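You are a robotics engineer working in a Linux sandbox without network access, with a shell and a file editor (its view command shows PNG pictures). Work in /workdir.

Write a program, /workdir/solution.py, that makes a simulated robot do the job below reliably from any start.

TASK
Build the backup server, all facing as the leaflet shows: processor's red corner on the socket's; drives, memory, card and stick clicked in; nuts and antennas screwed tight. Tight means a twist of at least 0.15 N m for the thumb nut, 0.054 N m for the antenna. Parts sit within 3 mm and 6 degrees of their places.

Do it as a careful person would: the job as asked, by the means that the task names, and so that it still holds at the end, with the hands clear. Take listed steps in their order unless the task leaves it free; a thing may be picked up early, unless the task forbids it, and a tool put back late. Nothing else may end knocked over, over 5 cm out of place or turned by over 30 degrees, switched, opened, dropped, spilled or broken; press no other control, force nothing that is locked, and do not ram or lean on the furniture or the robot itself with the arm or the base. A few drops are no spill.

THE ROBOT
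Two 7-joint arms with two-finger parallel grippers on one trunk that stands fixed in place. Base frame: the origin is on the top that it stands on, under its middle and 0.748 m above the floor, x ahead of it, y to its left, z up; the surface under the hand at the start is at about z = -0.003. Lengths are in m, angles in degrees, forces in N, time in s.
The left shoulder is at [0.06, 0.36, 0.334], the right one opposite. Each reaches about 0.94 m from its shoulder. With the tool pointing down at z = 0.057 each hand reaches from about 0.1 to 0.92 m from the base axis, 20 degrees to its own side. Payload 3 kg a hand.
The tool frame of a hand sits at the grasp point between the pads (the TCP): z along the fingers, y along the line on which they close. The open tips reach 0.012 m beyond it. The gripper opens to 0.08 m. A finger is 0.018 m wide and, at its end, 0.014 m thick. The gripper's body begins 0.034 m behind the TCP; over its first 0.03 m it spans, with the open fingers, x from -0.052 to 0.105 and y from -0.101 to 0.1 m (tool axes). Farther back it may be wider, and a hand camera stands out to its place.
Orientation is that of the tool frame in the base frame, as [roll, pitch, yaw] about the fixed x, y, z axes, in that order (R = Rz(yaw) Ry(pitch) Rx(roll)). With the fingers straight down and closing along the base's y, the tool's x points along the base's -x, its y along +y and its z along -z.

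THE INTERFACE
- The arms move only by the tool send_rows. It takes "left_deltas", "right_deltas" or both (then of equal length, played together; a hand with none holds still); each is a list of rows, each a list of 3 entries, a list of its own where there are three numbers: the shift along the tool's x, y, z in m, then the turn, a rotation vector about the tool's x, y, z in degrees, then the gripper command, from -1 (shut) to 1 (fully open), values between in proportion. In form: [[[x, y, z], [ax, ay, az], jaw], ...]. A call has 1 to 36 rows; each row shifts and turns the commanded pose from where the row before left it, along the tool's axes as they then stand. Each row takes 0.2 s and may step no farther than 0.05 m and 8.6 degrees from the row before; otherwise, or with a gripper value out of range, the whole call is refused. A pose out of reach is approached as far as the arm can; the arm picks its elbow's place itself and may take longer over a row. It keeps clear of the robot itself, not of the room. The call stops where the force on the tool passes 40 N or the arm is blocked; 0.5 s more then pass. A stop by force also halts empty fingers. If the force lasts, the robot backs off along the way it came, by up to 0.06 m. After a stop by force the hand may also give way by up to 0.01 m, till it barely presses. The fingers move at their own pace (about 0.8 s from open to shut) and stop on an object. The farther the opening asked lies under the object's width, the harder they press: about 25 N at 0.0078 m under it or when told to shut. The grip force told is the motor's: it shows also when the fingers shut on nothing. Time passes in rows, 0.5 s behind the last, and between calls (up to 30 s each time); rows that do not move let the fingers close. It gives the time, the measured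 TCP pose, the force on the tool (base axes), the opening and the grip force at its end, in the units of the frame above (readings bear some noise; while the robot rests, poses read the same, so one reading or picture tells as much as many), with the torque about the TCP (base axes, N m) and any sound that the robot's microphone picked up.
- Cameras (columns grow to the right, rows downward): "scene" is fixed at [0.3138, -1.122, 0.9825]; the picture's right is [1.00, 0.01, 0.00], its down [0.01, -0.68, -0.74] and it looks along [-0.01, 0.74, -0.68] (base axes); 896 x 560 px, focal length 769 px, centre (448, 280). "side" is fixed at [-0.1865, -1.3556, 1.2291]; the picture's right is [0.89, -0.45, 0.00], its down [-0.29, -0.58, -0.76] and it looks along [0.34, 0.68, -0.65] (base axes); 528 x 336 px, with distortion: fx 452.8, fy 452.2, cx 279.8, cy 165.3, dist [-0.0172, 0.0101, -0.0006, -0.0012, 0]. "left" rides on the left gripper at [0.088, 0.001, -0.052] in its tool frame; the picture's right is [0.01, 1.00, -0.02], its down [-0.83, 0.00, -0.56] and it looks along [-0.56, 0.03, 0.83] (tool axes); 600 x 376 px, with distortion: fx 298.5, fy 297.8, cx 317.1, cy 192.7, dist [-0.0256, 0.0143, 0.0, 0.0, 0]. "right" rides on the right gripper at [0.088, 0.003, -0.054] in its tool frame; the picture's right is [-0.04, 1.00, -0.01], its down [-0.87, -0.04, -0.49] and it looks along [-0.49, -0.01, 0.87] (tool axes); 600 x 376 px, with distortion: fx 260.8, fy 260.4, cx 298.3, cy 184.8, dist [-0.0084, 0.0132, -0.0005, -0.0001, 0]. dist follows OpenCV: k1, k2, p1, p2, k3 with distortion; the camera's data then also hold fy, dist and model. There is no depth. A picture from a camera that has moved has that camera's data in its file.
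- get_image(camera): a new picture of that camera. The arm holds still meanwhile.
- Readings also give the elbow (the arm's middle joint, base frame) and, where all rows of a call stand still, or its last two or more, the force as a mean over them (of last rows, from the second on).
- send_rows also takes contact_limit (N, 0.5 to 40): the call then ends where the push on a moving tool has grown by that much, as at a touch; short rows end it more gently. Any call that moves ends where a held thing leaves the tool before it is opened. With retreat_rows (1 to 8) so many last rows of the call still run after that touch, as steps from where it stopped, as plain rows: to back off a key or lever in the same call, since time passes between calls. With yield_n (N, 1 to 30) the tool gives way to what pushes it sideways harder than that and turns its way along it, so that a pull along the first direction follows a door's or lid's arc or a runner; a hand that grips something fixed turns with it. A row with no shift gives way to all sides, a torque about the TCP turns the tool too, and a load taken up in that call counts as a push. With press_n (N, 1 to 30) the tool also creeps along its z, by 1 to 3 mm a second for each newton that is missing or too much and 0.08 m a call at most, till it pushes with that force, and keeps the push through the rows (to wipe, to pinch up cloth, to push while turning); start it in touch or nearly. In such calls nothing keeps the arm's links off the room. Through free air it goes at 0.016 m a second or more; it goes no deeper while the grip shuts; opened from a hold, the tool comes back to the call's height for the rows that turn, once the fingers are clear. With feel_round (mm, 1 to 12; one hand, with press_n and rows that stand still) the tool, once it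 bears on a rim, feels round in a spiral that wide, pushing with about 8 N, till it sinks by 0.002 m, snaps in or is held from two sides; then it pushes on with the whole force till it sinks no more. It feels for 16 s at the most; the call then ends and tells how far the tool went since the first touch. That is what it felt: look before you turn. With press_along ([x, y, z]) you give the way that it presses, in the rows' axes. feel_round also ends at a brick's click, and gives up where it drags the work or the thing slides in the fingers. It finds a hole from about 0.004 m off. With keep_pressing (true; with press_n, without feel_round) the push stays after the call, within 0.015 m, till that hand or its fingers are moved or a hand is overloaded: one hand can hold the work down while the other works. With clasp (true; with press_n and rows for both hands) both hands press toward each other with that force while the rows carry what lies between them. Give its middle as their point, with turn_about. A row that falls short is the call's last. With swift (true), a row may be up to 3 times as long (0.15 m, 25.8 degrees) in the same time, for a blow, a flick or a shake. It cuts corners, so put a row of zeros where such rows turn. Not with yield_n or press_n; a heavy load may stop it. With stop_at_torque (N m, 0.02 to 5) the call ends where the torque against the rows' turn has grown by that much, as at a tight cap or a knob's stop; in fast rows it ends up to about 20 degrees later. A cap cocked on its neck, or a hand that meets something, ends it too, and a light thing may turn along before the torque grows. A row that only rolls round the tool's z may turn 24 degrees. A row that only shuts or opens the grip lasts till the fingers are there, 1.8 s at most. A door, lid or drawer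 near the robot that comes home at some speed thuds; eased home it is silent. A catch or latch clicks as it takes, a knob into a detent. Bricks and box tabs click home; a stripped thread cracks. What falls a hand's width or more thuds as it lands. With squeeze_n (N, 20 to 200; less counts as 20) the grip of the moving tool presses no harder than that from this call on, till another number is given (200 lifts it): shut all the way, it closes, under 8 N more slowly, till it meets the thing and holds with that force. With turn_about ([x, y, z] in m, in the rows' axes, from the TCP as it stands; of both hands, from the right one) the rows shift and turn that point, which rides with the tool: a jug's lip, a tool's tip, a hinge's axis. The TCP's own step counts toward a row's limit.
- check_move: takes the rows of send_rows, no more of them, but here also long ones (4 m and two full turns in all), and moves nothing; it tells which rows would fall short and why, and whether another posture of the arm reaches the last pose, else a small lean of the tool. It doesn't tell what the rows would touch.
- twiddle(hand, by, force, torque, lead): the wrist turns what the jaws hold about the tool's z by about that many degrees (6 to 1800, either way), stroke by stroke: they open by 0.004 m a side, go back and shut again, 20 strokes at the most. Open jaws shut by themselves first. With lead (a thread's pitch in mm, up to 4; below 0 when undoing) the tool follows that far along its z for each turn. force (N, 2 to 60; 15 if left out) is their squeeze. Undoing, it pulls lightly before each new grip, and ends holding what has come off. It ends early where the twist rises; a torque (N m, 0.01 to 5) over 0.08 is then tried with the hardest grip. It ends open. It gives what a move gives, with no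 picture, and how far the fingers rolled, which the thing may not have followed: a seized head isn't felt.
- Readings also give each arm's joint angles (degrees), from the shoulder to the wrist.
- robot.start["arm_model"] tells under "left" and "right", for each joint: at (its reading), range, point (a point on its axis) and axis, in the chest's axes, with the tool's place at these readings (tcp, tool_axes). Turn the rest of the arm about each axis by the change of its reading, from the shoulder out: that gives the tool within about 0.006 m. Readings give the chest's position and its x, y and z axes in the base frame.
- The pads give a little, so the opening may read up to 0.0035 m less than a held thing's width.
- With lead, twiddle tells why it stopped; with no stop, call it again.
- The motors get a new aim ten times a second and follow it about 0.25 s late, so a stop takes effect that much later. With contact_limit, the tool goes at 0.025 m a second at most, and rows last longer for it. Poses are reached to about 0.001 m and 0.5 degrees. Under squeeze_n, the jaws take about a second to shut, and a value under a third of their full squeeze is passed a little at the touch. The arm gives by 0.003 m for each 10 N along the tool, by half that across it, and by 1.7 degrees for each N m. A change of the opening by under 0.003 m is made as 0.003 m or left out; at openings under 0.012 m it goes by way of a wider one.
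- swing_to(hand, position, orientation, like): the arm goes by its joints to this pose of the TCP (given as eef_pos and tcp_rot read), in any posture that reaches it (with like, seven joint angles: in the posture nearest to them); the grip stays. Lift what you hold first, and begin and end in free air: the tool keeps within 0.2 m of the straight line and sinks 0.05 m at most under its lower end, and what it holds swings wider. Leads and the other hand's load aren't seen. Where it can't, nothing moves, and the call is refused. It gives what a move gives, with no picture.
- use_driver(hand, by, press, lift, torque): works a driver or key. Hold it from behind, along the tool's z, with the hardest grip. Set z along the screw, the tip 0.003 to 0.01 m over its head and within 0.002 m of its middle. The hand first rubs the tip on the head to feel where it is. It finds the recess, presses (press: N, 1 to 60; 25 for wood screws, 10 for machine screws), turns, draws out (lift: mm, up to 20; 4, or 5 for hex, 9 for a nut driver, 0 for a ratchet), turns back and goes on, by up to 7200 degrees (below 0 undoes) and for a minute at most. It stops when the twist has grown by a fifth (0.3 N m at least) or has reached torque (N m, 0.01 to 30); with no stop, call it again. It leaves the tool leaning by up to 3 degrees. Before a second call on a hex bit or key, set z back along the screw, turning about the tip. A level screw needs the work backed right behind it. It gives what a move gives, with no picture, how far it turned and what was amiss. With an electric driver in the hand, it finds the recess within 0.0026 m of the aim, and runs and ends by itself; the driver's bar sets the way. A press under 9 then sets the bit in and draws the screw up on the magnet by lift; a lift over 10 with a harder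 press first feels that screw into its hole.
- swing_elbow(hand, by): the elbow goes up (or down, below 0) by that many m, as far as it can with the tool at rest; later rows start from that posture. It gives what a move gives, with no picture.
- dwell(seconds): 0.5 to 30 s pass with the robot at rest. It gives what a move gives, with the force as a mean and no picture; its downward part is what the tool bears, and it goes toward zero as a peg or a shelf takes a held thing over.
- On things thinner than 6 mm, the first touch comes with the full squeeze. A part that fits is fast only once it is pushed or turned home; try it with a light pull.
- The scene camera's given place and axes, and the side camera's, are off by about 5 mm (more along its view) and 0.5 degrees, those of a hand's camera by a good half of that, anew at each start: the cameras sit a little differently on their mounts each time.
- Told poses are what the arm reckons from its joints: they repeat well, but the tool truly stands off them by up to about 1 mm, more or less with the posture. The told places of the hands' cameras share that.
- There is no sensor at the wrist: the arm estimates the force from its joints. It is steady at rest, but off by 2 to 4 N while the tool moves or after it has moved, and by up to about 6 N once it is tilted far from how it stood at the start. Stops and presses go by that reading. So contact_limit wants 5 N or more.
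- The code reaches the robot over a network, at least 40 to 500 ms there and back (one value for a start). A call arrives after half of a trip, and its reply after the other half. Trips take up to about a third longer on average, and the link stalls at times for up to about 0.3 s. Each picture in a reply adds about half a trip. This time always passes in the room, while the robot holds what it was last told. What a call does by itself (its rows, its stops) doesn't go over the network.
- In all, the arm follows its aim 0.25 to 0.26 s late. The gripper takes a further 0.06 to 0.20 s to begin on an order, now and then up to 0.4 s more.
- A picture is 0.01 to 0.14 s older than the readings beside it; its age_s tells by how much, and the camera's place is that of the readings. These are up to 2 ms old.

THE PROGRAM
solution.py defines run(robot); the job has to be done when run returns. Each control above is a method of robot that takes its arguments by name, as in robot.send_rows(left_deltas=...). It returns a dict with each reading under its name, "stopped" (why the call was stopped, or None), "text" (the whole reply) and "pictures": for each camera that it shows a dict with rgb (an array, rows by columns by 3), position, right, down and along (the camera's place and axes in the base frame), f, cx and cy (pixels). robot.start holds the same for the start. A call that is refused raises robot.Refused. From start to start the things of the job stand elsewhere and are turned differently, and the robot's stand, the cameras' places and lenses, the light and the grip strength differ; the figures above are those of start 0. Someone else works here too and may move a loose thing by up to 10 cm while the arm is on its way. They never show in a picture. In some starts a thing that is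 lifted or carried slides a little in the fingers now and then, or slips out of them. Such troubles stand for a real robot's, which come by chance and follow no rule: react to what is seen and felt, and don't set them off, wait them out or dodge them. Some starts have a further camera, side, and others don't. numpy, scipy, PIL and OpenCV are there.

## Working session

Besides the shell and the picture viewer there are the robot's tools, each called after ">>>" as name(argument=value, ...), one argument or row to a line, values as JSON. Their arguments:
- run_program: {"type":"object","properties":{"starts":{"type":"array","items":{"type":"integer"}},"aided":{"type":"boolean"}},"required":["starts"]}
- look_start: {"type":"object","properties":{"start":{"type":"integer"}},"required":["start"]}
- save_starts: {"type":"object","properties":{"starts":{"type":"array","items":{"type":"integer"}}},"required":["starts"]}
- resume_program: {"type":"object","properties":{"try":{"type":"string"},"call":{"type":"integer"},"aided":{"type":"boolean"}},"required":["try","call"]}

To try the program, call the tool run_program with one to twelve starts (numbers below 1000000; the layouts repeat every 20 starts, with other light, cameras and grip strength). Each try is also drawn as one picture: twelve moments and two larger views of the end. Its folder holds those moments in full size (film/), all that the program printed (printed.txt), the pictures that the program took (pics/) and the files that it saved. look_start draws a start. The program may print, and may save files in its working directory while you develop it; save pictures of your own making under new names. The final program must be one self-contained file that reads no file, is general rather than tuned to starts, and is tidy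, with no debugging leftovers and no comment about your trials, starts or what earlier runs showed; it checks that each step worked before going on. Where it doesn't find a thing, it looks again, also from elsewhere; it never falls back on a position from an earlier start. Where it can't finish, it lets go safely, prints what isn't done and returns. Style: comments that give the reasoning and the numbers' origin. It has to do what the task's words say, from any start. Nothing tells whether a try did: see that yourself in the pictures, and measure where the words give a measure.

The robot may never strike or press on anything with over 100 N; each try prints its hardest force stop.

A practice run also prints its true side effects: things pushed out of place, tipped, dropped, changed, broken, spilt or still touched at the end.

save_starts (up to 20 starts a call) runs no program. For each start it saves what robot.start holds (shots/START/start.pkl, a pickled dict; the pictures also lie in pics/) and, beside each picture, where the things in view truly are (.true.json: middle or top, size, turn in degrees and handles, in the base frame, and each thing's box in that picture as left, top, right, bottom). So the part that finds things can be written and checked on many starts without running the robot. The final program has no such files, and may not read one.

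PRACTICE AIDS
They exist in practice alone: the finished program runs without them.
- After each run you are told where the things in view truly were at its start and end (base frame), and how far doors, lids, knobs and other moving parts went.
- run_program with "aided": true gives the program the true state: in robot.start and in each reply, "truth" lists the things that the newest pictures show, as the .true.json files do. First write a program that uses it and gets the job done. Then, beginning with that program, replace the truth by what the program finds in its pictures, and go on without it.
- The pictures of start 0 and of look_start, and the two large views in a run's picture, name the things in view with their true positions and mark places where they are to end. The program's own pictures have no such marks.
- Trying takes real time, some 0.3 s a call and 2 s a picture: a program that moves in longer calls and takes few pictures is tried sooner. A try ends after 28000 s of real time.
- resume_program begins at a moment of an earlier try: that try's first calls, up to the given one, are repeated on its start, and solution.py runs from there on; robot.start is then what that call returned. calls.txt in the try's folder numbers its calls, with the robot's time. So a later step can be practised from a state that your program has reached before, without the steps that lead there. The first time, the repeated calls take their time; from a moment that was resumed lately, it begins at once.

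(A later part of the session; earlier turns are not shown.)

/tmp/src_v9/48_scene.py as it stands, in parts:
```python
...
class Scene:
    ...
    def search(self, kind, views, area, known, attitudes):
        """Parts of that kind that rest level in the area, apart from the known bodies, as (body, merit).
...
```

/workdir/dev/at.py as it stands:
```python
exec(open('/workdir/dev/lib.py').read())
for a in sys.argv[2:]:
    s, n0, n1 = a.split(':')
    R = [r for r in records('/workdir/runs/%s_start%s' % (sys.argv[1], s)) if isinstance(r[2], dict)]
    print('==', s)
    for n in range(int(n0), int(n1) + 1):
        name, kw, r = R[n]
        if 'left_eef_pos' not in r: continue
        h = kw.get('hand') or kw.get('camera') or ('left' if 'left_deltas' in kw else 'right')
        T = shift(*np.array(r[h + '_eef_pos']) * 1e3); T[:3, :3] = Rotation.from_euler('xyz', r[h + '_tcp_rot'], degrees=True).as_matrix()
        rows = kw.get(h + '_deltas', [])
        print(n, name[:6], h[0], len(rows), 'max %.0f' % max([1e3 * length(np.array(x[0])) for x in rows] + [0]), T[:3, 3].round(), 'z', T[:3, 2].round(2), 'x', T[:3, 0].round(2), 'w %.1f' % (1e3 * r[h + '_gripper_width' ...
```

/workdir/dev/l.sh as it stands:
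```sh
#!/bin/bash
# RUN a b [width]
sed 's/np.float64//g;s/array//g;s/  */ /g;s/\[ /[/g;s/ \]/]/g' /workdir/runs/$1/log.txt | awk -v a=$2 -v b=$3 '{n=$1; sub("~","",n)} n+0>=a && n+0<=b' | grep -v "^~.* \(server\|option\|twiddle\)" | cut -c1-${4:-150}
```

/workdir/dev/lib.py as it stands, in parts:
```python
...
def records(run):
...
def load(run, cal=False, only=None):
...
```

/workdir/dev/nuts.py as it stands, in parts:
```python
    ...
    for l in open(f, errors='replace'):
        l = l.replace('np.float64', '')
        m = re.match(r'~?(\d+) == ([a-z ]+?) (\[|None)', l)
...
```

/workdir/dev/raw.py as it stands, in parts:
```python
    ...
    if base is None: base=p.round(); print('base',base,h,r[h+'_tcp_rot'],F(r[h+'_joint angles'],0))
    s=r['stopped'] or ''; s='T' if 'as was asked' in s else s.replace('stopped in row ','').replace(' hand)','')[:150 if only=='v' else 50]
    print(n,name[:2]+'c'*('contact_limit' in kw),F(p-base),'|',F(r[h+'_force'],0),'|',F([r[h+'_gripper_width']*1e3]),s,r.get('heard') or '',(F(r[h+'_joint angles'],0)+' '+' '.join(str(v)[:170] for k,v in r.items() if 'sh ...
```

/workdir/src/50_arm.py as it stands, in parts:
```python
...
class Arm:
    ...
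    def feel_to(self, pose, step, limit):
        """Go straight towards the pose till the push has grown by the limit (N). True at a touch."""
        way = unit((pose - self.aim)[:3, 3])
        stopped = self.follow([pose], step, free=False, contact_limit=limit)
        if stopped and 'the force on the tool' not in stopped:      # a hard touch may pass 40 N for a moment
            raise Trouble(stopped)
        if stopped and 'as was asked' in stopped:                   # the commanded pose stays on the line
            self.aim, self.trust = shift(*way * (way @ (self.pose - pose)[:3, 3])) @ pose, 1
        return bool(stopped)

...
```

>>> run_program(
  starts=[181,189,192,196,199,182,184,185,187,190],
  aided=true,
)

```text
start 181: the program ran to its end; ended at 1794 s after 893 calls; force stops 0; side effects: none; picture: runs/040_start181/film.png
truly, at the start (base frame, m): backup server middle [0.399, -0.067, 0.041], turned 92.0 degrees; coin cell middle [0.252, 0.221, 0.018], turned -16.0 degrees; processor middle [0.296, 0.174, 0.019], turned 174.0 degrees; heat sink middle [0.367, 0.308, 0.022], turned -94.0 degrees; cooling fan middle [0.459, 0.302, 0.013], turned -94.0 degrees; hard drive middle [0.229, -0.301, 0.059], turned 1.0 degrees; hard drive middle [0.281, -0.301, 0.059], turned 1.0 degrees; hard drive middle [0.354, -0.3, 0.059], turned 175.0 degrees; hard drive middle [0.4, -0.277, 0.059], turned 6.0 degrees; memory module middle [0.222, 0.318, 0.024], turned 85.0 degrees; memory module middle [0.278, 0.335, 0.024], turned 86.0 degrees; network card middle [0.234, -0.43, 0.032], turned -179.0 degrees; boot stick middle [0.321, -0.437, 0.034], turned 101.0 degrees; thumb nut middle [0.436, 0.178, 0.016], turned 83.0 degrees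; antenna middle [0.456, -0.333, 0.059], turned 55.0 degrees; thumb nut middle [0.429, 0.135, 0.016], turned 164.0 degrees
truly, at the end (base frame, m): backup server middle [0.399, -0.068, 0.041], turned 91.0 degrees; coin cell middle [0.449, -0.079, 0.031], turned -88.0 degrees; processor middle [0.438, -0.153, 0.026], turned 91.0 degrees; heat sink middle [0.438, -0.152, 0.043], turned -88.0 degrees; cooling fan middle [0.438, -0.152, 0.063], turned -89.0 degrees; hard drive middle [0.402, -0.033, 0.072], turned 91.0 degrees; hard drive middle [0.401, -0.004, 0.072], turned 91.0 degrees; hard drive middle [0.401, 0.025, 0.072], turned 91.0 degrees; hard drive middle [0.4, 0.054, 0.072], turned 92.0 degrees; memory module middle [0.345, -0.155, 0.037], turned -89.0 degrees; memory module middle [0.376, -0.154, 0.037], turned -89.0 degrees; network card middle [0.358, -0.08, 0.045], turned 91.0 degrees; boot stick middle [0.465, 0.012, 0.047], turned -88.0 degrees; thumb nut middle [0.439, -0.19, 0.078], turned -62.0 degrees; antenna middle [0.328, -0.032, 0.082], turned -82.0 degrees; thumb nut middle [0.437, -0.115, 0.078], turned 101.0 degrees
The server is built.

start 189: the program ran to its end; ended at 2031 s after 1255 calls; force stops 2, the hardest at 40 N; side effects: none; picture: runs/040_start189/film.png
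truly, at the start (base frame, m): backup server middle [0.26, 0.057, 0.036], turned 13.0 degrees; coin cell middle [0.265, 0.309, 0.013], turned -7.0 degrees; processor middle [0.332, 0.26, 0.015], turned -179.0 degrees; heat sink middle [0.41, 0.391, 0.017], turned -97.0 degrees; cooling fan middle [0.502, 0.38, 0.009], turned -97.0 degrees; hard drive middle [0.207, -0.196, 0.055], turned -6.0 degrees; hard drive middle [0.244, -0.19, 0.055], turned -7.0 degrees; hard drive middle [0.331, -0.209, 0.055], turned -8.0 degrees; hard drive middle [0.362, -0.213, 0.055], turned -6.0 degrees; memory module middle [0.283, 0.391, 0.019], turned 84.0 degrees; memory module middle [0.347, 0.396, 0.019], turned 99.0 degrees; network card middle [0.196, -0.324, 0.028], turned 174.0 degrees; boot stick middle [0.245, -0.321, 0.03], turned 99.0 degrees; thumb nut middle [0.454, 0.243, 0.011], turned -92.0 degrees; antenna middle [0.419, -0.246, 0.055], turned 29.0 degrees; thumb nut middle [0.483, 0.197, 0.011], turned -178.0 degrees
truly, at the end (base frame, m): backup server middle [0.258, 0.059, 0.036], turned 12.0 degrees; coin cell middle [0.257, 0.005, 0.027], turned 13.0 degrees; processor middle [0.183, 0.004, 0.021], turned 12.0 degrees; heat sink middle [0.183, 0.004, 0.038], turned -167.0 degrees; cooling fan middle [0.182, 0.004, 0.059], turned -168.0 degrees; hard drive middle [0.378, 0.081, 0.068], turned 12.0 degrees; hard drive middle [0.35, 0.075, 0.068], turned 12.0 degrees; hard drive middle [0.293, 0.062, 0.068], turned 12.0 degrees; hard drive middle [0.321, 0.069, 0.068], turned 12.0 degrees; memory module middle [0.162, 0.095, 0.033], turned 12.0 degrees; memory module middle [0.169, 0.065, 0.034], turned -167.0 degrees; network card middle [0.238, 0.097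, 0.041], turned 13.0 degrees; boot stick middle [0.349, 0.009, 0.043], turned 12.0 degrees; thumb nut middle [0.218, 0.012, 0.074], turned -18.0 degrees; antenna middle [0.279, 0.135, 0.077], turned -120.0 degrees; thumb nut middle [0.146, -0.004, 0.073], turned -43.0 degrees
The server is built.

start 192: the program ran to its end; ended at 1679 s after 939 calls; force stops 0; side effects: none; picture: runs/040_start192/film.png
truly, at the start (base frame, m): backup server middle [0.325, 0.099, 0.041], turned 18.0 degrees; coin cell middle [0.248, 0.42, 0.018], turned -9.0 degrees; processor middle [0.313, 0.35, 0.02], turned 179.0 degrees; heat sink middle [0.404, 0.478, 0.022], turned -98.0 degrees; cooling fan middle [0.496, 0.465, 0.014], turned -98.0 degrees; hard drive middle [0.215, -0.127, 0.06], turned -6.0 degrees; hard drive middle [0.266, -0.133, 0.06], turned -6.0 degrees; hard drive middle [0.317, -0.138, 0.06], turned -6.0 degrees; hard drive middle [0.344, -0.149, 0.06], turned 0.0 degrees; memory module middle [0.252, 0.505, 0.024], turned 77.0 degrees; memory module middle [0.31, 0.5, 0.024], turned 93.0 degrees; network card middle [0.203, -0.255, 0.033], turned 174.0 degrees; boot stick middle [0.259, -0.27, 0.035], turned -88.0 degrees; thumb nut middle [0.379, 0.304, 0.016], turned 99.0 degrees; antenna middle [0.426, -0.171, 0.06], turned 165.0 degrees; thumb nut middle [0.485, 0.3, 0.016], turned -20.0 degrees
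truly, at the end (base frame, m): backup server middle [0.324, 0.1, 0.041], turned 18.0 degrees; processor middle [0.254, 0.038, 0.026], turned 18.0 degrees; heat sink middle [0.254, 0.039, 0.043], turned -162.0 degrees; cooling fan middle [0.254, 0.039, 0.064], turned -162.0 degrees; hard drive middle [0.359, 0.106, 0.073], turned 18.0 degrees; hard drive middle [0.386, 0.115, 0.073], turned 18.0 degrees; hard drive middle [0.414, 0.124, 0.073], turned 18.0 degrees; hard drive middle [0.441, 0.133, 0.073], turned 18.0 degrees; memory module middle [0.226, 0.127, 0.038], turned 18.0 degrees; memory module middle [0.235, 0.097, 0.038], turned 18.0 degrees; network card middle [0.301, 0.136, 0.046], turned 18.0 degrees; boot stick middle [0.419, 0.059, 0.048], turned -162.0 degrees; thumb nut middle [0.289, 0.05, 0.079], turned -177.0 degrees; antenna middle [0.338, 0.178, 0.082], turned -12.0 degrees; thumb nut middle [0.218, 0.027, 0.079], turned 64.0 degrees; antenna middle [0.417, 0.203, 0.082], turned 0.0 degrees
The server is built.

start 196: the program ran to its end; ended at 1780 s after 1013 calls; force stops 1, the hardest at 123 N; side effects: none; picture: runs/040_start196/film.png
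truly, at the start (base frame, m): backup server middle [0.268, -0.037, 0.03], turned -11.0 degrees; coin cell middle [0.286, 0.222, 0.009], turned -173.0 degrees; processor middle [0.325, 0.184, 0.01], turned -5.0 degrees; heat sink middle [0.398, 0.308, 0.012], turned -95.0 degrees; cooling fan middle [0.483, 0.301, 0.005], turned -95.0 degrees; hard drive middle [0.224, -0.301, 0.047], turned -5.0 degrees; hard drive middle [0.272, -0.304, 0.047], turned -5.0 degrees; hard drive middle [0.301, -0.299, 0.047], turned -7.0 degrees; hard drive middle [0.352, -0.293, 0.047], turned -2.0 degrees; memory module middle [0.258, 0.333, 0.014], turned 72.0 degrees; memory module middle [0.343, 0.312, 0.014], turned 82.0 degrees; network card middle [0.218, -0.42, 0.022], turned 175.0 degrees; boot stick middle [0.305, -0.421, 0.024], turned 90.0 degrees; thumb nut middle [0.39, 0.147, 0.007], turned -104.0 degrees; antenna middle [0.415, -0.329, 0.047], turned -77.0 degrees; thumb nut middle [0.501, 0.172, 0.007], turned 66.0 degrees
truly, at the end (base frame, m): backup server middle [0.267, -0.037, 0.03], turned -12.0 degrees; coin cell middle [0.246, -0.081, 0.021], turned 169.0 degrees; processor middle [0.182, -0.054, 0.016], turned -12.0 degrees; heat sink middle [0.182, -0.055, 0.032], turned 168.0 degrees; cooling fan middle [0.183, -0.055, 0.051], turned 168.0 degrees; hard drive middle [0.298, -0.048, 0.059], turned -12.0 degrees; hard drive middle [0.324, -0.053, 0.059], turned -12.0 degrees; hard drive middle [0.35, -0.059, 0.059], turned -12.0 degrees; hard drive middle [0.377, -0.064, 0.059], turned -12.0 degrees; memory module middle [0.2, 0.03, 0.027], turned -12.0 degrees; memory module middle [0.194, 0.001, 0.027], turned -12.0 degrees; network card middle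 [0.265, 0.003, 0.035], turned -11.0 degrees; boot stick middle [0.325, -0.114, 0.037], turned 168.0 degrees; thumb nut middle [0.216, -0.062, 0.065], turned 23.0 degrees; antenna middle [0.314, 0.019, 0.068], turned 147.0 degrees; thumb nut middle [0.148, -0.048, 0.065], turned 112.0 degrees
The server is built.

start 199: the program ran to its end; ended at 1935 s after 934 calls; force stops 1, the hardest at 40 N; side effects: none; picture: runs/040_start199/film.png
truly, at the start (base frame, m): backup server middle [0.312, -0.113, 0.035], turned -68.0 degrees; coin cell middle [0.243, 0.174, 0.013], turned -10.0 degrees; processor middle [0.324, 0.142, 0.015], turned 5.0 degrees; heat sink middle [0.386, 0.275, 0.017], turned -88.0 degrees; cooling fan middle [0.474, 0.279, 0.009], turned -88.0 degrees; hard drive middle [0.265, -0.356, 0.052], turned -5.0 degrees; hard drive middle [0.333, -0.348, 0.052], turned 2.0 degrees; hard drive middle [0.382, -0.346, 0.052], turned 2.0 degrees; hard drive middle [0.43, -0.344, 0.052], turned 2.0 degrees; memory module middle [0.246, 0.267, 0.019], turned 99.0 degrees; memory module middle [0.292, 0.26, 0.019], turned 93.0 degrees; network card middle [0.292, -0.471, 0.027], turned -178.0 degrees; boot stick middle [0.363, -0.45, 0.029], turned -97.0 degrees; thumb nut middle [0.544, 0.149, 0.005], turned -96.0 degrees; antenna middle [0.519, -0.329, 0.052], turned -63.0 degrees; thumb nut middle [0.498, 0.118, 0.011], turned 179.0 degrees
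truly, at the end (base frame, m): backup server middle [0.311, -0.114, 0.035], turned -68.0 degrees; coin cell middle [0.261, -0.122, 0.026], turned -68.0 degrees; processor middle [0.249, -0.052, 0.021], turned -68.0 degrees; heat sink middle [0.248, -0.053, 0.037], turned -68.0 degrees; cooling fan middle [0.247, -0.052, 0.056], turned -68.0 degrees; hard drive middle [0.32, -0.147, 0.065], turned -68.0 degrees; hard drive middle [0.33, -0.172, 0.065], turned -68.0 degrees; hard drive middle [0.34, -0.197, 0.065], turned -68.0 degrees; hard drive middle [0.351, -0.223, 0.065], turned -68.0 degrees; memory module middle [0.33, -0.019, 0.032], turned -68.0 degrees; memory module middle [0.303, -0.03, 0.032], turned -68.0 degrees; network card middle [0.344, -0.09, 0.04], turned -68.0 degrees; boot stick middle [0.279, -0.207, 0.042], turned 112.0 degrees; thumb nut middle [0.235, -0.019, 0.069], turned 87.0 degrees; antenna middle [0.415, -0.195, 0.074], turned -105.0 degrees; thumb nut middle [0.262, -0.085, 0.071], turned 106.0 degrees
The server is built.

start 182: the program ran to its end; ended at 2707 s after 1375 calls; force stops 0; side effects: none; picture: runs/040_start182/film.png
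truly, at the start (base frame, m): backup server middle [0.259, 0.06, 0.037], turned 0.0 degrees; coin cell middle [0.286, 0.266, 0.015], turned 3.0 degrees; processor middle [0.336, 0.231, 0.017], turned 1.0 degrees; heat sink middle [0.398, 0.361, 0.019], turned -89.0 degrees; cooling fan middle [0.484, 0.362, 0.012], turned -89.0 degrees; hard drive middle [0.237, -0.266, 0.054], turned -2.0 degrees; hard drive middle [0.285, -0.267, 0.054], turned -2.0 degrees; hard drive middle [0.333, -0.269, 0.054], turned -2.0 degrees; hard drive middle [0.381, -0.271, 0.054], turned -2.0 degrees; memory module middle [0.284, 0.374, 0.021], turned 87.0 degrees; memory module middle [0.329, 0.365, 0.021], turned 90.0 degrees; network card middle [0.236, -0.386, 0.029], turned 178.0 degrees; boot stick middle [0.321, -0.385, 0.031], turned 72.0 degrees; thumb nut middle [0.41, 0.219, 0.014], turned -160.0 degrees; antenna middle [0.428, -0.282, 0.054], turned 101.0 degrees; thumb nut middle [0.475, 0.151, 0.006], turned -122.0 degrees
truly, at the end (base frame, m): backup server middle [0.258, 0.059, 0.037], turned 1.0 degrees; coin cell middle [0.247, 0.011, 0.028], turned 1.0 degrees; processor middle [0.179, 0.023, 0.023], turned 1.0 degrees; heat sink middle [0.18, 0.022, 0.039], turned -179.0 degrees; cooling fan middle [0.179, 0.023, 0.058], turned -179.0 degrees; hard drive middle [0.291, 0.055, 0.066], turned 1.0 degrees; hard drive middle [0.317, 0.056, 0.066], turned 1.0 degrees; hard drive middle [0.344, 0.056, 0.066], turned 1.0 degrees; hard drive middle [0.371, 0.057, 0.066], turned 1.0 degrees; memory module middle [0.177, 0.109, 0.034], turned 1.0 degrees; memory module middle [0.178, 0.08, 0.034], turned 1.0 degrees; network card middle [0.247, 0.096, 0.042],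 turned 1.0 degrees; boot stick middle [0.332, -0.003, 0.043], turned -179.0 degrees; thumb nut middle [0.213, 0.023, 0.072], turned -141.0 degrees; antenna middle [0.291, 0.124, 0.075], turned 94.0 degrees; thumb nut middle [0.144, 0.022, 0.071], turned 36.0 degrees
The server is built.

start 184: the program ran to its end; ended at 1748 s after 906 calls; force stops 0; side effects: none; picture: runs/040_start184/film.png
truly, at the start (base frame, m): backup server middle [0.305, -0.003, 0.037], turned -120.0 degrees; processor middle [0.295, 0.237, 0.018], turned 8.0 degrees; heat sink middle [0.353, 0.362, 0.02], turned -89.0 degrees; cooling fan middle [0.437, 0.363, 0.013], turned -89.0 degrees; hard drive middle [0.243, -0.258, 0.054], turned 0.0 degrees; hard drive middle [0.289, -0.258, 0.054], turned 0.0 degrees; hard drive middle [0.319, -0.263, 0.054], turned -3.0 degrees; hard drive middle [0.361, -0.263, 0.054], turned 14.0 degrees; memory module middle [0.243, 0.353, 0.022], turned 85.0 degrees; memory module middle [0.302, 0.366, 0.022], turned 98.0 degrees; network card middle [0.247, -0.374, 0.029], turned -180.0 degrees; boot stick middle [0.32, -0.383, 0.031], turned 80.0 degrees; thumb nut middle [0.342, 0.243, 0.015], turned 17.0 degrees; antenna middle [0.448, -0.286, 0.054], turned -17.0 degrees; thumb nut middle [0.451, 0.231, 0.015], turned -147.0 degrees; antenna middle [0.453, -0.35, 0.054], turned -180.0 degrees
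truly, at the end (base frame, m): backup server middle [0.305, -0.003, 0.037], turned -120.0 degrees; coin cell middle [0.27, 0.031, 0.029], turned 60.0 degrees; processor middle [0.315, 0.08, 0.024], turned -120.0 degrees; heat sink middle [0.316, 0.08, 0.039], turned -121.0 degrees; cooling fan middle [0.315, 0.082, 0.057], turned -121.0 degrees; hard drive middle [0.286, -0.029, 0.066], turned -120.0 degrees; hard drive middle [0.273, -0.051, 0.066], turned -120.0 degrees; hard drive middle [0.26, -0.074, 0.066], turned -120.0 degrees; hard drive middle [0.247, -0.096, 0.066], turned -120.0 degrees; memory module middle [0.388, 0.038, 0.034], turned 60.0 degrees; memory module middle [0.364, 0.052, 0.035], turned 60.0 degrees; network card middle [0.343, -0.013, 0.042], turned -121.0 degrees; boot stick middle [0.217, -0.033, 0.044], turned 60.0 degrees; thumb nut middle [0.299, 0.051, 0.071], turned 21.0 degrees; antenna middle [0.343, -0.064, 0.074], turned -152.0 degrees; thumb nut middle [0.332, 0.109, 0.07], turned -59.0 degrees
The server is built.

start 185: the program ran to its end; ended at 1679 s after 953 calls; force stops 1, the hardest at 42 N; side effects: none; picture: runs/040_start185/film.png
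truly, at the start (base frame, m): backup server middle [0.335, -0.01, 0.028], turned 175.0 degrees; coin cell middle [0.266, 0.206, 0.007], turned -15.0 degrees; processor middle [0.307, 0.156, 0.009], turned -165.0 degrees; heat sink middle [0.385, 0.274, 0.011], turned -97.0 degrees; cooling fan middle [0.468, 0.265, 0.003], turned -97.0 degrees; hard drive middle [0.217, -0.336, 0.044], turned -4.0 degrees; hard drive middle [0.263, -0.339, 0.044], turned -4.0 degrees; hard drive middle [0.309, -0.342, 0.044], turned -4.0 degrees; hard drive middle [0.356, -0.345, 0.044], turned -4.0 degrees; memory module middle [0.25, 0.308, 0.013], turned 83.0 degrees; memory module middle [0.296, 0.299, 0.013], turned 91.0 degrees; network card middle [0.212, -0.452, 0.02], turned 176.0 degrees; boot stick middle [0.295, -0.439, 0.022], turned 76.0 degrees; thumb nut middle [0.362, 0.142, 0.005], turned 144.0 degrees; antenna middle [0.446, -0.35, 0.044], turned 127.0 degrees; thumb nut middle [0.385, 0.109, 0.005], turned -51.0 degrees
truly, at the end (base frame, m): backup server middle [0.33, -0.017, 0.028], turned 174.0 degrees; coin cell middle [0.346, 0.029, 0.019], turned -5.0 degrees; processor middle [0.411, 0.009, 0.014], turned 174.0 degrees; heat sink middle [0.411, 0.009, 0.03], turned -6.0 degrees; cooling fan middle [0.411, 0.009, 0.048], turned -6.0 degrees; hard drive middle [0.299, -0.01, 0.057], turned 174.0 degrees; hard drive middle [0.273, -0.008, 0.057], turned 175.0 degrees; hard drive middle [0.247, -0.005, 0.057], turned 174.0 degrees; hard drive middle [0.221, -0.003, 0.057], turned 174.0 degrees; memory module middle [0.402, -0.074, 0.025], turned -5.0 degrees; memory module middle [0.405, -0.047, 0.026], turned -6.0 degrees; network card middle [0.337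, -0.055, 0.033], turned 174.0 degrees; boot stick middle [0.266, 0.051, 0.035], turned -6.0 degrees; thumb nut middle [0.377, 0.012, 0.061], turned -132.0 degrees; antenna middle [0.217, -0.07, 0.065], turned -27.0 degrees; thumb nut middle [0.444, 0.006, 0.061], turned -64.0 degrees
The server is built.

start 187: the program ran to its end; ended at 2410 s after 1188 calls; force stops 1, the hardest at 40 N; side effects: none; picture: runs/040_start187/film.png
truly, at the start (base frame, m): backup server middle [0.31, 0.006, 0.037], turned -99.0 degrees; coin cell middle [0.274, 0.273, 0.013], turned -4.0 degrees; processor middle [0.334, 0.233, 0.015], turned 14.0 degrees; heat sink middle [0.405, 0.369, 0.017], turned -93.0 degrees; cooling fan middle [0.499, 0.365, 0.009], turned -93.0 degrees; hard drive middle [0.24, -0.247, 0.055], turned -4.0 degrees; hard drive middle [0.27, -0.271, 0.055], turned 8.0 degrees; hard drive middle [0.344, -0.255, 0.055], turned -4.0 degrees; hard drive middle [0.375, -0.252, 0.055], turned 3.0 degrees; memory module middle [0.283, 0.381, 0.019], turned 95.0 degrees; memory module middle [0.342, 0.371, 0.019], turned 87.0 degrees; network card middle [0.234, -0.378, 0.028], turned 176.0 degrees; boot stick middle [0.322, -0.387, 0.03], turned 99.0 degrees; thumb nut middle [0.463, 0.231, 0.011], turned 105.0 degrees; antenna middle [0.465, -0.248, 0.055], turned -49.0 degrees; thumb nut middle [0.436, 0.211, 0.011], turned 104.0 degrees
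truly, at the end (base frame, m): backup server middle [0.307, 0.004, 0.037], turned -99.0 degrees; coin cell middle [0.258, 0.024, 0.027], turned -99.0 degrees; processor middle [0.283, 0.096, 0.021], turned -99.0 degrees; heat sink middle [0.284, 0.095, 0.039], turned -99.0 degrees; cooling fan middle [0.284, 0.095, 0.06], turned -99.0 degrees; hard drive middle [0.285, -0.117, 0.069], turned -99.0 degrees; hard drive middle [0.298, -0.03, 0.069], turned -99.0 degrees; hard drive middle [0.293, -0.059, 0.069], turned -99.0 degrees; hard drive middle [0.289, -0.088, 0.069], turned -99.0 degrees; memory module middle [0.376, 0.081, 0.033], turned 81.0 degrees; memory module middle [0.345, 0.086, 0.033], turned -99.0 degrees; network card middle [0.35, 0.009, 0.042], turned -99.0 degrees; boot stick middle [0.227, -0.064, 0.043], turned 81.0 degrees; thumb nut middle [0.289, 0.132, 0.074], turned 175.0 degrees; antenna middle [0.372, -0.044, 0.078], turned -29.0 degrees; thumb nut middle [0.278, 0.058, 0.074], turned 7.0 degrees
The server is built.

start 190: the program ran to its end; ended at 1696 s after 974 calls; force stops 0; side effects: none; picture: runs/040_start190/film.png
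truly, at the start (base frame, m): backup server middle [0.291, -0.074, 0.041], turned -31.0 degrees; processor middle [0.329, 0.177, 0.019], turned 162.0 degrees; heat sink middle [0.407, 0.311, 0.021], turned -94.0 degrees; cooling fan middle [0.501, 0.306, 0.013], turned -94.0 degrees; hard drive middle [0.213, -0.31, 0.059], turned 0.0 degrees; hard drive middle [0.285, -0.302, 0.059], turned -4.0 degrees; hard drive middle [0.316, -0.301, 0.059], turned -4.0 degrees; hard drive middle [0.389, -0.309, 0.059], turned -4.0 degrees; memory module middle [0.285, 0.324, 0.023], turned 80.0 degrees; memory module middle [0.333, 0.31, 0.023], turned 82.0 degrees; network card middle [0.228, -0.429, 0.032], turned 176.0 degrees; boot stick middle [0.278, -0.445, 0.034], turned -100.0 degrees; thumb nut middle [0.411, 0.149, 0.015], turned 119.0 degrees; antenna middle [0.445, -0.336, 0.059], turned -77.0 degrees; thumb nut middle [0.511, 0.155, 0.015], turned 83.0 degrees; antenna middle [0.461, -0.418, 0.059], turned 176.0 degrees
truly, at the end (base frame, m): backup server middle [0.29, -0.073, 0.041], turned -31.0 degrees; processor middle [0.197, -0.061, 0.025], turned -31.0 degrees; heat sink middle [0.197, -0.061, 0.043], turned 149.0 degrees; cooling fan middle [0.197, -0.061, 0.064], turned -31.0 degrees; hard drive middle [0.318, -0.095, 0.073], turned -31.0 degrees; hard drive middle [0.343, -0.111, 0.073], turned -31.0 degrees; hard drive middle [0.368, -0.126, 0.073], turned -31.0 degrees; hard drive middle [0.393, -0.141, 0.073], turned -31.0 degrees; memory module middle [0.245, 0.02, 0.037], turned -32.0 degrees; memory module middle [0.229, -0.007, 0.037], turned -31.0 degrees; network card middle [0.302, -0.032, 0.046], turned -31.0 degrees; boot stick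 middle [0.322, -0.173, 0.048], turned -32.0 degrees; thumb nut middle [0.228, -0.08, 0.079], turned -84.0 degrees; antenna middle [0.359, -0.032, 0.082], turned 84.0 degrees; thumb nut middle [0.164, -0.041, 0.079], turned -111.0 degrees; antenna middle [0.43, -0.076, 0.082], turned 80.0 degrees
The server is built.
```

```bash
cd /workdir; for r in runs/040_*; do echo "== $r"; grep -a "STOP\|TROUBLE\|VERDICT\|GIVEN\|not entered\|TIGHT\|MOVED\|DRAG" $r/log.txt | sed 's/np.float64//g;s/  */ /g;s/stopped in row//;s/the force on the tool//;s/(the readings are from after the//;s/the commanded pose is now the measured one//' | grep -v "TROUBLE  [0-9]" | cut -c1-130 | head -14; done
```

```text
== runs/040_start181
890 VERDICT [('antenna', 1, 'missing')]
== runs/040_start182
258 not entered [-0.3 1. -0.2] [ 0.2 -0.7 -0.5] [ 0.1 -0.4 -0.4] [ 0.4 -0.2 -0.6] [0.3 0.9 0.8] y-1 t1
302 TROUBLE it is not home
351 not entered [ 0.9 0.4 -0.4] [ 0.1 -0.1 -0.6] [ 0.2 -0.3 0.1] [0.8 0.7 0. ] [ 0.3 -0.1 0.2] y4 t0
419 not entered [-0.1 -0.3 0.2] [ 0. -0.2 0.2] [ 0. -0.2 0.1] [ 1.2 -0. -0.4] [-0.4 0.4 5.3] y7 t5
424 TROUBLE it does not enter its seat
435 MOVED network card [ 1.3 -12.9 -17.2] y3 t90
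1191 STOP  7 (left hand): the held thing left the tool;  thud [ 276. -165. 378.]
1372 VERDICT [('antenna', 1, 'missing')]
== runs/040_start184
299 MOVED heat sink [ 3.3 30.2 -0.4] y-3 t0
903 VERDICT good
== runs/040_start185
612 STOP  passed its limit at 42 N  stop); the commanded pose is n None [291. -77. 103.]
612 TROUBLE  passed its limit at 42 N  
950 VERDICT [('antenna', 0, 'missing')]
== runs/040_start187
339 TROUBLE it is not home
927 STOP  2 (right hand):  passed its limit at 40 N  None [289. -88. 113.]
991 TROUBLE it is not home
1007 STOP  5 (right hand): the held thing left the tool;  None [289. -88. 154.]
1043 STOP  5 (right hand): the held thing left the tool;  None [289. -88. 158.]
1077 STOP  5 (right hand): the held thing left the tool;  None [286. -85. 154.]
1185 VERDICT [('antenna', 1, 'missing')]
== runs/040_start189
217 not entered [-0.6 -0.2 0.6] [-0.6 -0.3 -0.3] [ 0.1 -0.8 -0.3] [-0.2 0. -0.5] [ 3.7 0.7 -0.7] y0 t8
247 TROUBLE it is not home
277 STOP  2 (left hand):  passed its limit at 40 N  None [171. 62. 45.]
549 STOP  3 (left hand):  passed its limit at 40 N  None [147. -4. 86.]
1252 VERDICT [('antenna', 1, 'missing')]
== runs/040_start190
163 TROUBLE the hand fell short
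273 TROUBLE it is not home
971 VERDICT good
== runs/040_start192
120 STOP  11 (right hand): the held thing left the tool;  thud [306. 274. 169.]
187 TROUBLE no hand gets it to its seat
214 TROUBLE no hand gets it to its seat
245 TROUBLE it is the other way round
936 VERDICT [('antenna', 1, 'missing')]
== runs/040_start196
272 TROUBLE it is not home
606 STOP  passed its limit at 123 N  stop); the commanded pose is None [150. -48. 74.]
606 TROUBLE  passed its limit at 123 N 
1010 VERDICT [('antenna', 1, 'missing')]
== runs/040_start199
433 STOP  16 (left hand):  passed its limit at 40 N  None [450. 220. 16.]
435 TROUBLE no hand gets it to its seat
931 VERDICT [('antenna', 0, 'missing')]
```

```bash
cd /workdir && bash dev/l.sh 040_start196 580 625 130; python3 dev/at.py 040 196:598:607 185:606:613 | cut -c1-150; python3 - <<'E'
exec(open('/workdir/dev/lib.py').read())
R=[r for r in records('/workdir/runs/040_start196') if isinstance(r[2],dict)]
print(R[606][1], R[606][2]['text'][:700])
E
```

```text
597 run down [-0.2 -0.2 0.4] 
~601 elbow [8. 29. 60. 148. -57. 30. -50.]
606 STOP the force on the tool passed its limit at 123 N (the readings are from after the stop); the commanded pose is None [150. 
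606 twiddle [-1. -0.5 0.3] the force on the tool passed its limit a 
606 TROUBLE the force on the tool passed its limit at 123 N (the readings are from after the
~615 seated [-0.1 0.5 0.8] 0.1 0.52 true [-0.1 -0.7 1.] y0 t0
615 == thumb nut [149. -48. 65.] 963s
~617 untwist 120 [-15. 34. 86. 149. -54. 43. -126.] [77. -19. 1. 146. 1. 53. -164.]
== 196
598 send_r l 1 max 0 [150. -49.  74.] z [-0. -0. -1.] x [ 0.21 -0.98  0.  ] w 29.0 [ 0.  0. -2.] [  59   12   16  152  -12   17 -171]  
599 send_r l 4 max 0 [150. -50.  74.] z [ 0.  0. -1.] x [0.97 0.22 0.  ] w 29.0 [-1. -1. -0.] [ 77  12   0 152  -1  16 -89]  
600 send_r l 1 max 0 [150. -49.  74.] z [ 0.  0. -1.] x [0.98 0.21 0.  ] w 29.0 [-1. -0. -0.] [ 77  12   0 152  -1  16 -89]  
601 swing_ l 0 max 0 [150. -49.  74.] z [-0. -0. -1.] x [ 0.98  0.21 -0.  ] w 29.0 [-2.  1. -2.] [  8  29  60 148 -57  30 -50]  
602 twiddl l 0 max 0 [150. -49.  73.] z [-0.  0. -1.] x [ 0.21 -0.98 -0.  ] w 31.0 [-1. -1. -1.] [   1   36   66  146  -66   37 -135]  
603 send_r l 1 max 0 [150. -49.  73.] z [-0.  0. -1.] x [ 0.21 -0.98 -0.  ] w 27.8 [-1. -1. -1.] [   1   36   66  146  -66   37 -135]  
604 send_r l 4 max 0 [150. -49.  73.] z [-0. -0. -1.] x [ 0.97  0.22 -0.01] w 27.8 [ 1.  0. -1.] [ 13  24  55 148 -50  26 -54]  
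605 send_r l 1 max 1 [150. -49.  73.] z [-0. -0. -1.] x [ 0.98  0.22 -0.01] w 27.8 [ 1. -0. -1.] [ 13  24  55 148 -51  26 -54]  
606 twiddl l 0 max 0 [150. -48.  74.] z [-0.  0. -1.] x [ 0.98  0.21 -0.  ] w 19.1 [-0.  0. -4.] [ 13  24  56 149 -50  26 -54] the force on the ; the 
607 send_r l 1 max 0 [149. -48.  72.] z [-0. -0. -1.] x [ 0.98  0.21 -0.  ] w 29.0 [ 1.  1. -1.] [ 13  25  55 148 -51  26 -54]  
== 185
606 send_r r 1 max 0 [297. -70. 104.] z [-0.  0. -1.] x [ 1.   0.1 -0. ] w 7.3 [-1. -0. -1.] [  19    1   32  161   -1   18 -134]  
607 send_r r 8 max 0 [295. -70. 104.] z [ 0. -0. -1.] x [-0.99 -0.11 -0.  ] w 7.3 [-4. -1.  1.] [ 23   1  28 161  -1  18  46]  
608 send_r r 1 max 0 [296. -70. 104.] z [ 0. -0. -1.] x [-0.99 -0.11 -0.  ] w 16.3 [-1.  1. -0.] [ 23   1  28 161  -1  18  46]  
609 send_r r 8 max 0 [296. -70. 105.] z [ 0. -0. -1.] x [ 0.99  0.11 -0.  ] w 16.3 [ 1.  0. -1.] [  20    0   31  161   -1   19 -134]  
610 send_r r 1 max 0 [296. -70. 105.] z [ 0. -0. -1.] x [0.99 0.1  0.  ] w 16.3 [1. 0. 0.] [  20    1   31  161   -1   19 -134]  
611 swing_ r 0 max 0 [296. -70. 104.] z [-0. -0. -1.] x [ 0.99  0.1  -0.  ] w 16.3 [ 0.  0. -0.] [-42  25  82 157 -53  31 -98]  
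612 twiddl r 0 max 0 [291. -77. 103.] z [-0.01 -0.01 -1.  ] x [-0.41 -0.91  0.01] w 8.9 [-1.  1. -1.] [-43   3  92 162  -8  19  -9] the force on the ;
613 send_r r 1 max 0 [291. -78. 103.] z [-0.01 -0.01 -1.  ] x [-0.41 -0.91  0.01] w 16.8 [-0.  0. -1.] [-43   3  92 162  -8  19  -9]  
{'hand': 'left', 'by': 90, 'force': 60, 'lead': 0.8, 'torque': 0.25} time: 951.8
left_eef_pos: [0.1498, -0.0479, 0.0736]
left_tcp_rot: [-179.9, 0.2, 12.4]
left_force: [-0.1, 0.5, -3.6]
left_ft_torque: [0.09, -0.02, 0.08]
left_gripper_width: 0.0191
left_grasp_force: 30.5
left_joint angles: [12.7, 24.4, 55.7, 148.6, -50.5, 26.0, -54.2]
left_elbow: [0.2142, 0.256, 0.603]
right_eef_pos: [0.2599, -0.6898, 0.3399]
right_tcp_rot: [-180.0, 0.2, 119.8]
right_force: [-1.1, 1.4, -1.2]
right_ft_torque: [-0.14, -0.1, 0.11]
right_gripper_width: 0.0571
right_grasp_force: 0.0
right_joint angles: [12.4, -60.7, -56.8, 142.5, -47.2, 84.3, 41.8]
right_elbow: [-0.1729, -0.4822, 0.528]
chest position: [-0.0001, 0.0, 0.334]
chest axes: [[1.0, 0.0, 0.0002], [0.0, 1.0, 0.0], [-0.0002
```

```bash
cd /workdir && grep -a "STOP.*limit at" runs/0[234]*/log.txt | sed 's/runs\/\([0-9]*\)_start\([0-9]*\).log.txt:/\1:\2:/;s/stopped in row/row/;s/the force on the tool passed its limit at//;s/(the readings.*None//;s/  */ /g;s/STOP//' | awk -F: '$1>=27' | grep -v "row" | cut -c1-70 | tr '\n' ';'; echo; grep -ac twiddle runs/0[234]*/log.txt | awk -F: '{split($1,a,"/"); if (a[2]+0>=27) s+=$2} END{print s}'; python3 - <<'E'
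exec(open('/workdir/dev/lib.py').read())
R=[r for r in records('/workdir/runs/040_start196') if isinstance(r[2],dict)]
for n in (597,600,602,605,606,607): 
    r=R[n][2]; print(n, r['time'], r['left_eef_pos'], r['left_gripper_width'], r['left_grasp_force'], [(t['name'][-3:],t['centre'],t['yaw'],t['tilt']) for t in r.get('truth') or [] if 'nut' in t['name'] or 'fan' in t['name'] or 'server' in t['name']])
print(R[606][2]['text'][-400:]); print(R[602][2]['text'][-300:])
E
ls runs/040_start196/pics | grep "^0*60[3-8]" | grep png
```

```text
027:76:560  46 N [149. -46. 72.];027:76:587  80 N [149. -52. 72.];027:76:612  87 N [148. -57. 72.];027:76:679  198 N [212. -72. 73.];027:76:707  70 N [210. -79. 76.];027:76:732  55 N [202. -88. 77.];029:76:11  116 N [214. -72. 73.];029:76:12  54 N [213. -77. 73.];030:76:69  49 N [215. -71. 73.];031:76:39  49 N [216. -72. 73.];038:147:1122  stopped (left hand): 55 N [384. 32. 345.];038:147:1168  stopped (right hand): 58 N [400. -73. 319.];038:147:1170  stopped (right hand): 48 N [399. -76. 361.];040:185:612  42 N [291. -77. 103.];040:196:606  123 N [150. -48. 74.];
852
597 933.9 [0.1499, -0.0492, 0.0737] 0.0188 30.5 [('ver', [0.268, -0.037, 0.03], -11.0, 0), ('fan', [0.184, -0.055, 0.051], 169.0, 0), ('nut', [0.217, -0.062, 0.066], 55.0, 0), ('nut', [0.149, -0.049, 0.065], -55.0, 0)]
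600 937.3 [0.1499, -0.0493, 0.0735] 0.029 0.0 [('ver', [0.268, -0.037, 0.03], -11.0, 0), ('fan', [0.184, -0.055, 0.051], 169.0, 0), ('nut', [0.217, -0.062, 0.066], 55.0, 0), ('nut', [0.149, -0.049, 0.065], -55.0, 0)]
602 947.2 [0.1496, -0.0487, 0.0733] 0.031 0.0 [('ver', [0.268, -0.037, 0.03], -11.0, 0), ('fan', [0.184, -0.055, 0.051], 169.0, 0), ('nut', [0.217, -0.062, 0.066], 55.0, 0), ('nut', [0.149, -0.048, 0.065], -146.0, 0)]
605 950.8 [0.1497, -0.0488, 0.0734] 0.0278 0.0 [('ver', [0.268, -0.037, 0.03], -11.0, 0), ('fan', [0.184, -0.055, 0.051], 169.0, 0), ('nut', [0.217, -0.062, 0.066], 55.0, 0), ('nut', [0.149, -0.048, 0.065], -146.0, 0)]
606 951.8 [0.1498, -0.0479, 0.0736] 0.0191 30.5 [('ver', [0.268, -0.037, 0.03], -12.0, 0), ('fan', [0.184, -0.055, 0.052], 169.0, 0), ('nut', [0.217, -0.061, 0.066], 55.0, 0), ('nut', [0.149, -0.048, 0.065], -145.0, 0)]
607 954.7 [0.1486, -0.0483, 0.0719] 0.029 0.0 [('ver', [0.267, -0.037, 0.03], -12.0, 0), ('fan', [0.183, -0.055, 0.051], 169.0, 0), ('nut', [0.216, -0.062, 0.066], 55.0, 0), ('nut', [0.148, -0.048, 0.065], -145.0, 0)]
.4, -60.7, -56.8, 142.5, -47.2, 84.3, 41.8]
right_elbow: [-0.1729, -0.4822, 0.528]
chest position: [-0.0001, 0.0, 0.334]
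chest axes: [[1.0, 0.0, 0.0002], [0.0, 1.0, 0.0], [-0.0002, 0.0, 1.0]]
stops so far: 1, the hardest at 123 N
stopped: the force on the tool passed its limit at 123 N (the readings are from after the stop); the commanded pose is now the measured one
fingers rolled: 0.0
strokes: 0
09, 0.14]
right_gripper_width: 0.0571
right_grasp_force: 0.0
right_joint angles: [12.4, -60.7, -56.8, 142.5, -47.2, 84.3, 41.8]
right_elbow: [-0.1729, -0.4822, 0.528]
chest position: [-0.0001, 0.0, 0.334]
chest axes: [[1.0, 0.0, 0.0], [0.0, 1.0, 0.0], [0.0, 0.0, 1.0]]
fingers rolled: 90.0
strokes: 2
```

```bash
cd /workdir; cat > /tmp/tw.py <<'E'
import pickle,glob,re,numpy as np
rows=[]
for d in sorted(glob.glob('/workdir/runs/0[234]*')):
    if int(d.split('/')[-1][:3])<27: continue
    try: f=open(d+'/rec.pk','rb')
    except Exception: continue
    n=-1; prev=None
    while True:
        try: name,kw,r=pickle.load(f)
        except Exception: break
        if not isinstance(r,dict): continue
        n+=1
        if name=='twiddle':
            h=kw['hand']; j0=np.array(prev[h+'_joint angles']); j1=np.array(r[h+'_joint angles']); dp=1e3*(np.array(r[h+'_eef_pos'])-prev[h+'_eef_pos'])
            m=re.search(r'limit at (\d+)',r['stopped'] or '')
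            rows.append((d.split('/')[-1].replace('_start',':')+':%d'%n,h[0],j0,j1,dp,r['time']-prev['time'],int(m.group(1)) if m else 0,r.get('fingers rolled'),np.array(prev[h+'_eef_pos'])*1e3,kw['torque']))
        if 'left_eef_pos' in r: prev=r
pickle.dump(rows,open('/tmp/tw.pk','wb'))
for x in rows:
    if x[6] or np.linalg.norm(x[4])>3: print(x[0],x[1],x[2].round().astype(int),(x[3]-x[2])[:6].round().astype(int),x[4].round(),round(x[5],1),x[6],x[7])
print(len(rows))
E
python3 /tmp/tw.py | sed 's/  */ /g' | tail -40
```

```text
  File "/tmp/tw.py", line 16, in <module>
    rows.append((d.split('/')[-1].replace('_start',':')+':%d'%n,h[0],j0,j1,dp,r['time']-prev['time'],int(m.group(1)) if m else 0,r.get('fingers rolled'),np.array(prev[h+'_eef_pos'])*1e3,kw['torque']))
                                                                                                                                                                                          ~~^^^^^^^^^^
KeyError: 'torque'
```

```bash
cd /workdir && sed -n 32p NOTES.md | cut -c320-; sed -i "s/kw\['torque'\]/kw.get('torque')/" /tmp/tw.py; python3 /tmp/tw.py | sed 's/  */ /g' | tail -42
```

```text
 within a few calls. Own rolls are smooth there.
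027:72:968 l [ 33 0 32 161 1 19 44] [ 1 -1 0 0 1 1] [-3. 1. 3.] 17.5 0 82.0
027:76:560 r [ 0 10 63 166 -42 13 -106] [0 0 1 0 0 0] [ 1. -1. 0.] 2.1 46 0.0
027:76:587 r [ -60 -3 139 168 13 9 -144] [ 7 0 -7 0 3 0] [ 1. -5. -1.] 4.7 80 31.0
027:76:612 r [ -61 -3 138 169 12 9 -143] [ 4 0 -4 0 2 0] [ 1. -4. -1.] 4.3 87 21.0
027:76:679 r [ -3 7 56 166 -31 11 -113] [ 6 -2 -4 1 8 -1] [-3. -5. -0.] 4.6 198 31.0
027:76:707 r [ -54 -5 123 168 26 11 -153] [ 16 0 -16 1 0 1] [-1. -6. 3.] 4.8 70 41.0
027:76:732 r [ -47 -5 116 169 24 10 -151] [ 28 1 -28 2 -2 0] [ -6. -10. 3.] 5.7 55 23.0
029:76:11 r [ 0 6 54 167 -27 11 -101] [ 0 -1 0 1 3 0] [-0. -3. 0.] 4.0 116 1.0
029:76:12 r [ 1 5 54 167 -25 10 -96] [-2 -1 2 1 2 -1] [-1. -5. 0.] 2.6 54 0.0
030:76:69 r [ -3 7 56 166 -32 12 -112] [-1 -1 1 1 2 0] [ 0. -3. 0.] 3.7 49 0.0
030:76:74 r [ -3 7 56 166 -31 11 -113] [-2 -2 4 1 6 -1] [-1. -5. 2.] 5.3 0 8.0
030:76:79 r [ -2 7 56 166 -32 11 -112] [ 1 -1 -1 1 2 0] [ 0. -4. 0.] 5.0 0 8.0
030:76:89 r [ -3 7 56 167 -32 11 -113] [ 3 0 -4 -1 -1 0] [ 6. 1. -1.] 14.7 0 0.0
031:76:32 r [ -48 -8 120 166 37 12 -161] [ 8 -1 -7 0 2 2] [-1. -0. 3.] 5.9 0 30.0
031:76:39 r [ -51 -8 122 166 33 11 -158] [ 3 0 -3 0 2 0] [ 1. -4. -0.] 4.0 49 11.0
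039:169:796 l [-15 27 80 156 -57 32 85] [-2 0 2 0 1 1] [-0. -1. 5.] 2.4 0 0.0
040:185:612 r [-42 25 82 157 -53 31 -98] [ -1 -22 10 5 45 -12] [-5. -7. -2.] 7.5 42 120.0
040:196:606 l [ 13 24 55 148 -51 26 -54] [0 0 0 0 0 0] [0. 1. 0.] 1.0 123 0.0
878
```

```bash
cd /workdir && f() { bash dev/l.sh 040_start$1 $2 $3 140 | grep -v "untwist\| pre \|broadside"; }; f 182 215 440; echo; f 189 185 290
```

```text
~221 located 3 [-0.1 0.1 -0.4 0. -0. 0.2] 0.59 0.27 0 [0.1 0.2 0.5] y0 t1 [0.0, -0.24]
~226 width 4.5 5.2 27.5 [-5.5 -0.4 0.4]
258 not entered [-0.3 1. -0.2] [0.2 -0.7 -0.5] [0.1 -0.4 -0.4] [0.4 -0.2 -0.6] [0.3 0.9 0.8] y-1 t1
276 entered 7 [-0.2 -0.6 -1.2] [0.1 -0.6 -0.9] [0.7 -0.5 -2.7]
293 pushed 17 ((0.8), 32) ((0.8), 32) ((0.8), 32) [-0.6 -2.6] [1.8 -0.3 0.8 -0.4 0.4 0.2] 
302 seated [-0.1 1.6 2.5] 4.8 0.72 true [2. -0.1 2.1] y-1 t5
302 TROUBLE it is not home
305 == network card [248. 99. 43.] 559s
315 located 2 [1.9 -0. -0. -0.6 -4.7 -0.] 0.66 0.4 5 [0.4 -0.4 -0.3] y0 t5 [0.46, 0.0]
~320 width 52.2 52.0 27.5 [0.9 2.5 1.3]
323 held 0.57 0.72 [-0.9 0.1 -1. 2. 1.2 0.2] [0.3 -0.2 -1.9] y1 t1
~325 held 0.51 0.51 [-0.6 -5. -1.5 -5.8 0.3 -0.2] [-0.3 -0.8 -1.4] y1 t1
351 not entered [0.9 0.4 -0.4] [0.1 -0.1 -0.6] [0.2 -0.3 0.1] [0.8 0.7 0.] [0.3 -0.1 0.2] y4 t0
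~353 held 0.5 0.51 [0.1 -1.6 -0. -1.2 -0.1 0.3] [0.6 0.1 0.8] y4 t1
~355 held 0.41 0.43 [-0.3 -1.1 -11.3 -1. 0. 0.3] [0.4 -0.7 -0.3] y4 t0
419 not entered [-0.1 -0.3 0.2] [0. -0.2 0.2] [0. -0.2 0.1] [1.2 -0. -0.4] [-0.4 0.4 5.3] y7 t5
419 open place [440. -120. 20.]
424 TROUBLE it does not enter its seat
427 == network card [440. -120. 18.] 803s
435 located 2 [0. 0. 0. 0. 0. 0.] 0.23 0.4 14 [1.3 -12.9 -17.2] y3 t90 [0.0, -0.8]
435 MOVED network card [1.3 -12.9 -17.2] y3 t90

~186 width 3.0 3.0 39.3 [-0.1 -0.8 0.9]
217 not entered [-0.6 -0.2 0.6] [-0.6 -0.3 -0.3] [0.1 -0.8 -0.3] [-0.2 0. -0.5] [3.7 0.7 -0.7] y0 t8
~223 entered 1 [-0. -0.1 -1.7]
238 pushed 15 ((6.4), 35) ((6.4), 34) ((6.4), 33) [-3.5 -4.9] [-0.7 -0.1 6.4 -0.1 0.8 -0.] 
247 seated [-0.8 -0.5 4.6] 7.2 0.61 true [4.7 0.4 5.] y-1 t8
247 TROUBLE it is not home
250 == memory module [170. 61. 37.] 405s
261 located 2 [-1.7 0.5 0. 0.6 7.2 0.1] 0.55 0.4 8 [3.4 -0.3 0.4] y0 t8 
~266 width 3.0 3.0 39.2 [-2.2 1.8 0.5]
~273 entered 1 [-0.2 0.4 -3.1]
277 STOP stopped in row 2 (left hand): the force on the tool passed its limit at 40 N (the readings are from after the None [171. 62. 45.]
277 TROUBLE stopped in row 2 (left hand): the force on the tool passed its limit at 40 N (th
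286 seated [-3.8 -0.5 4.9] 7.4 0.81 true [3.3 -0.5 5.1] y1 t7
286 == memory module [167. 61. 37.] 464s
```

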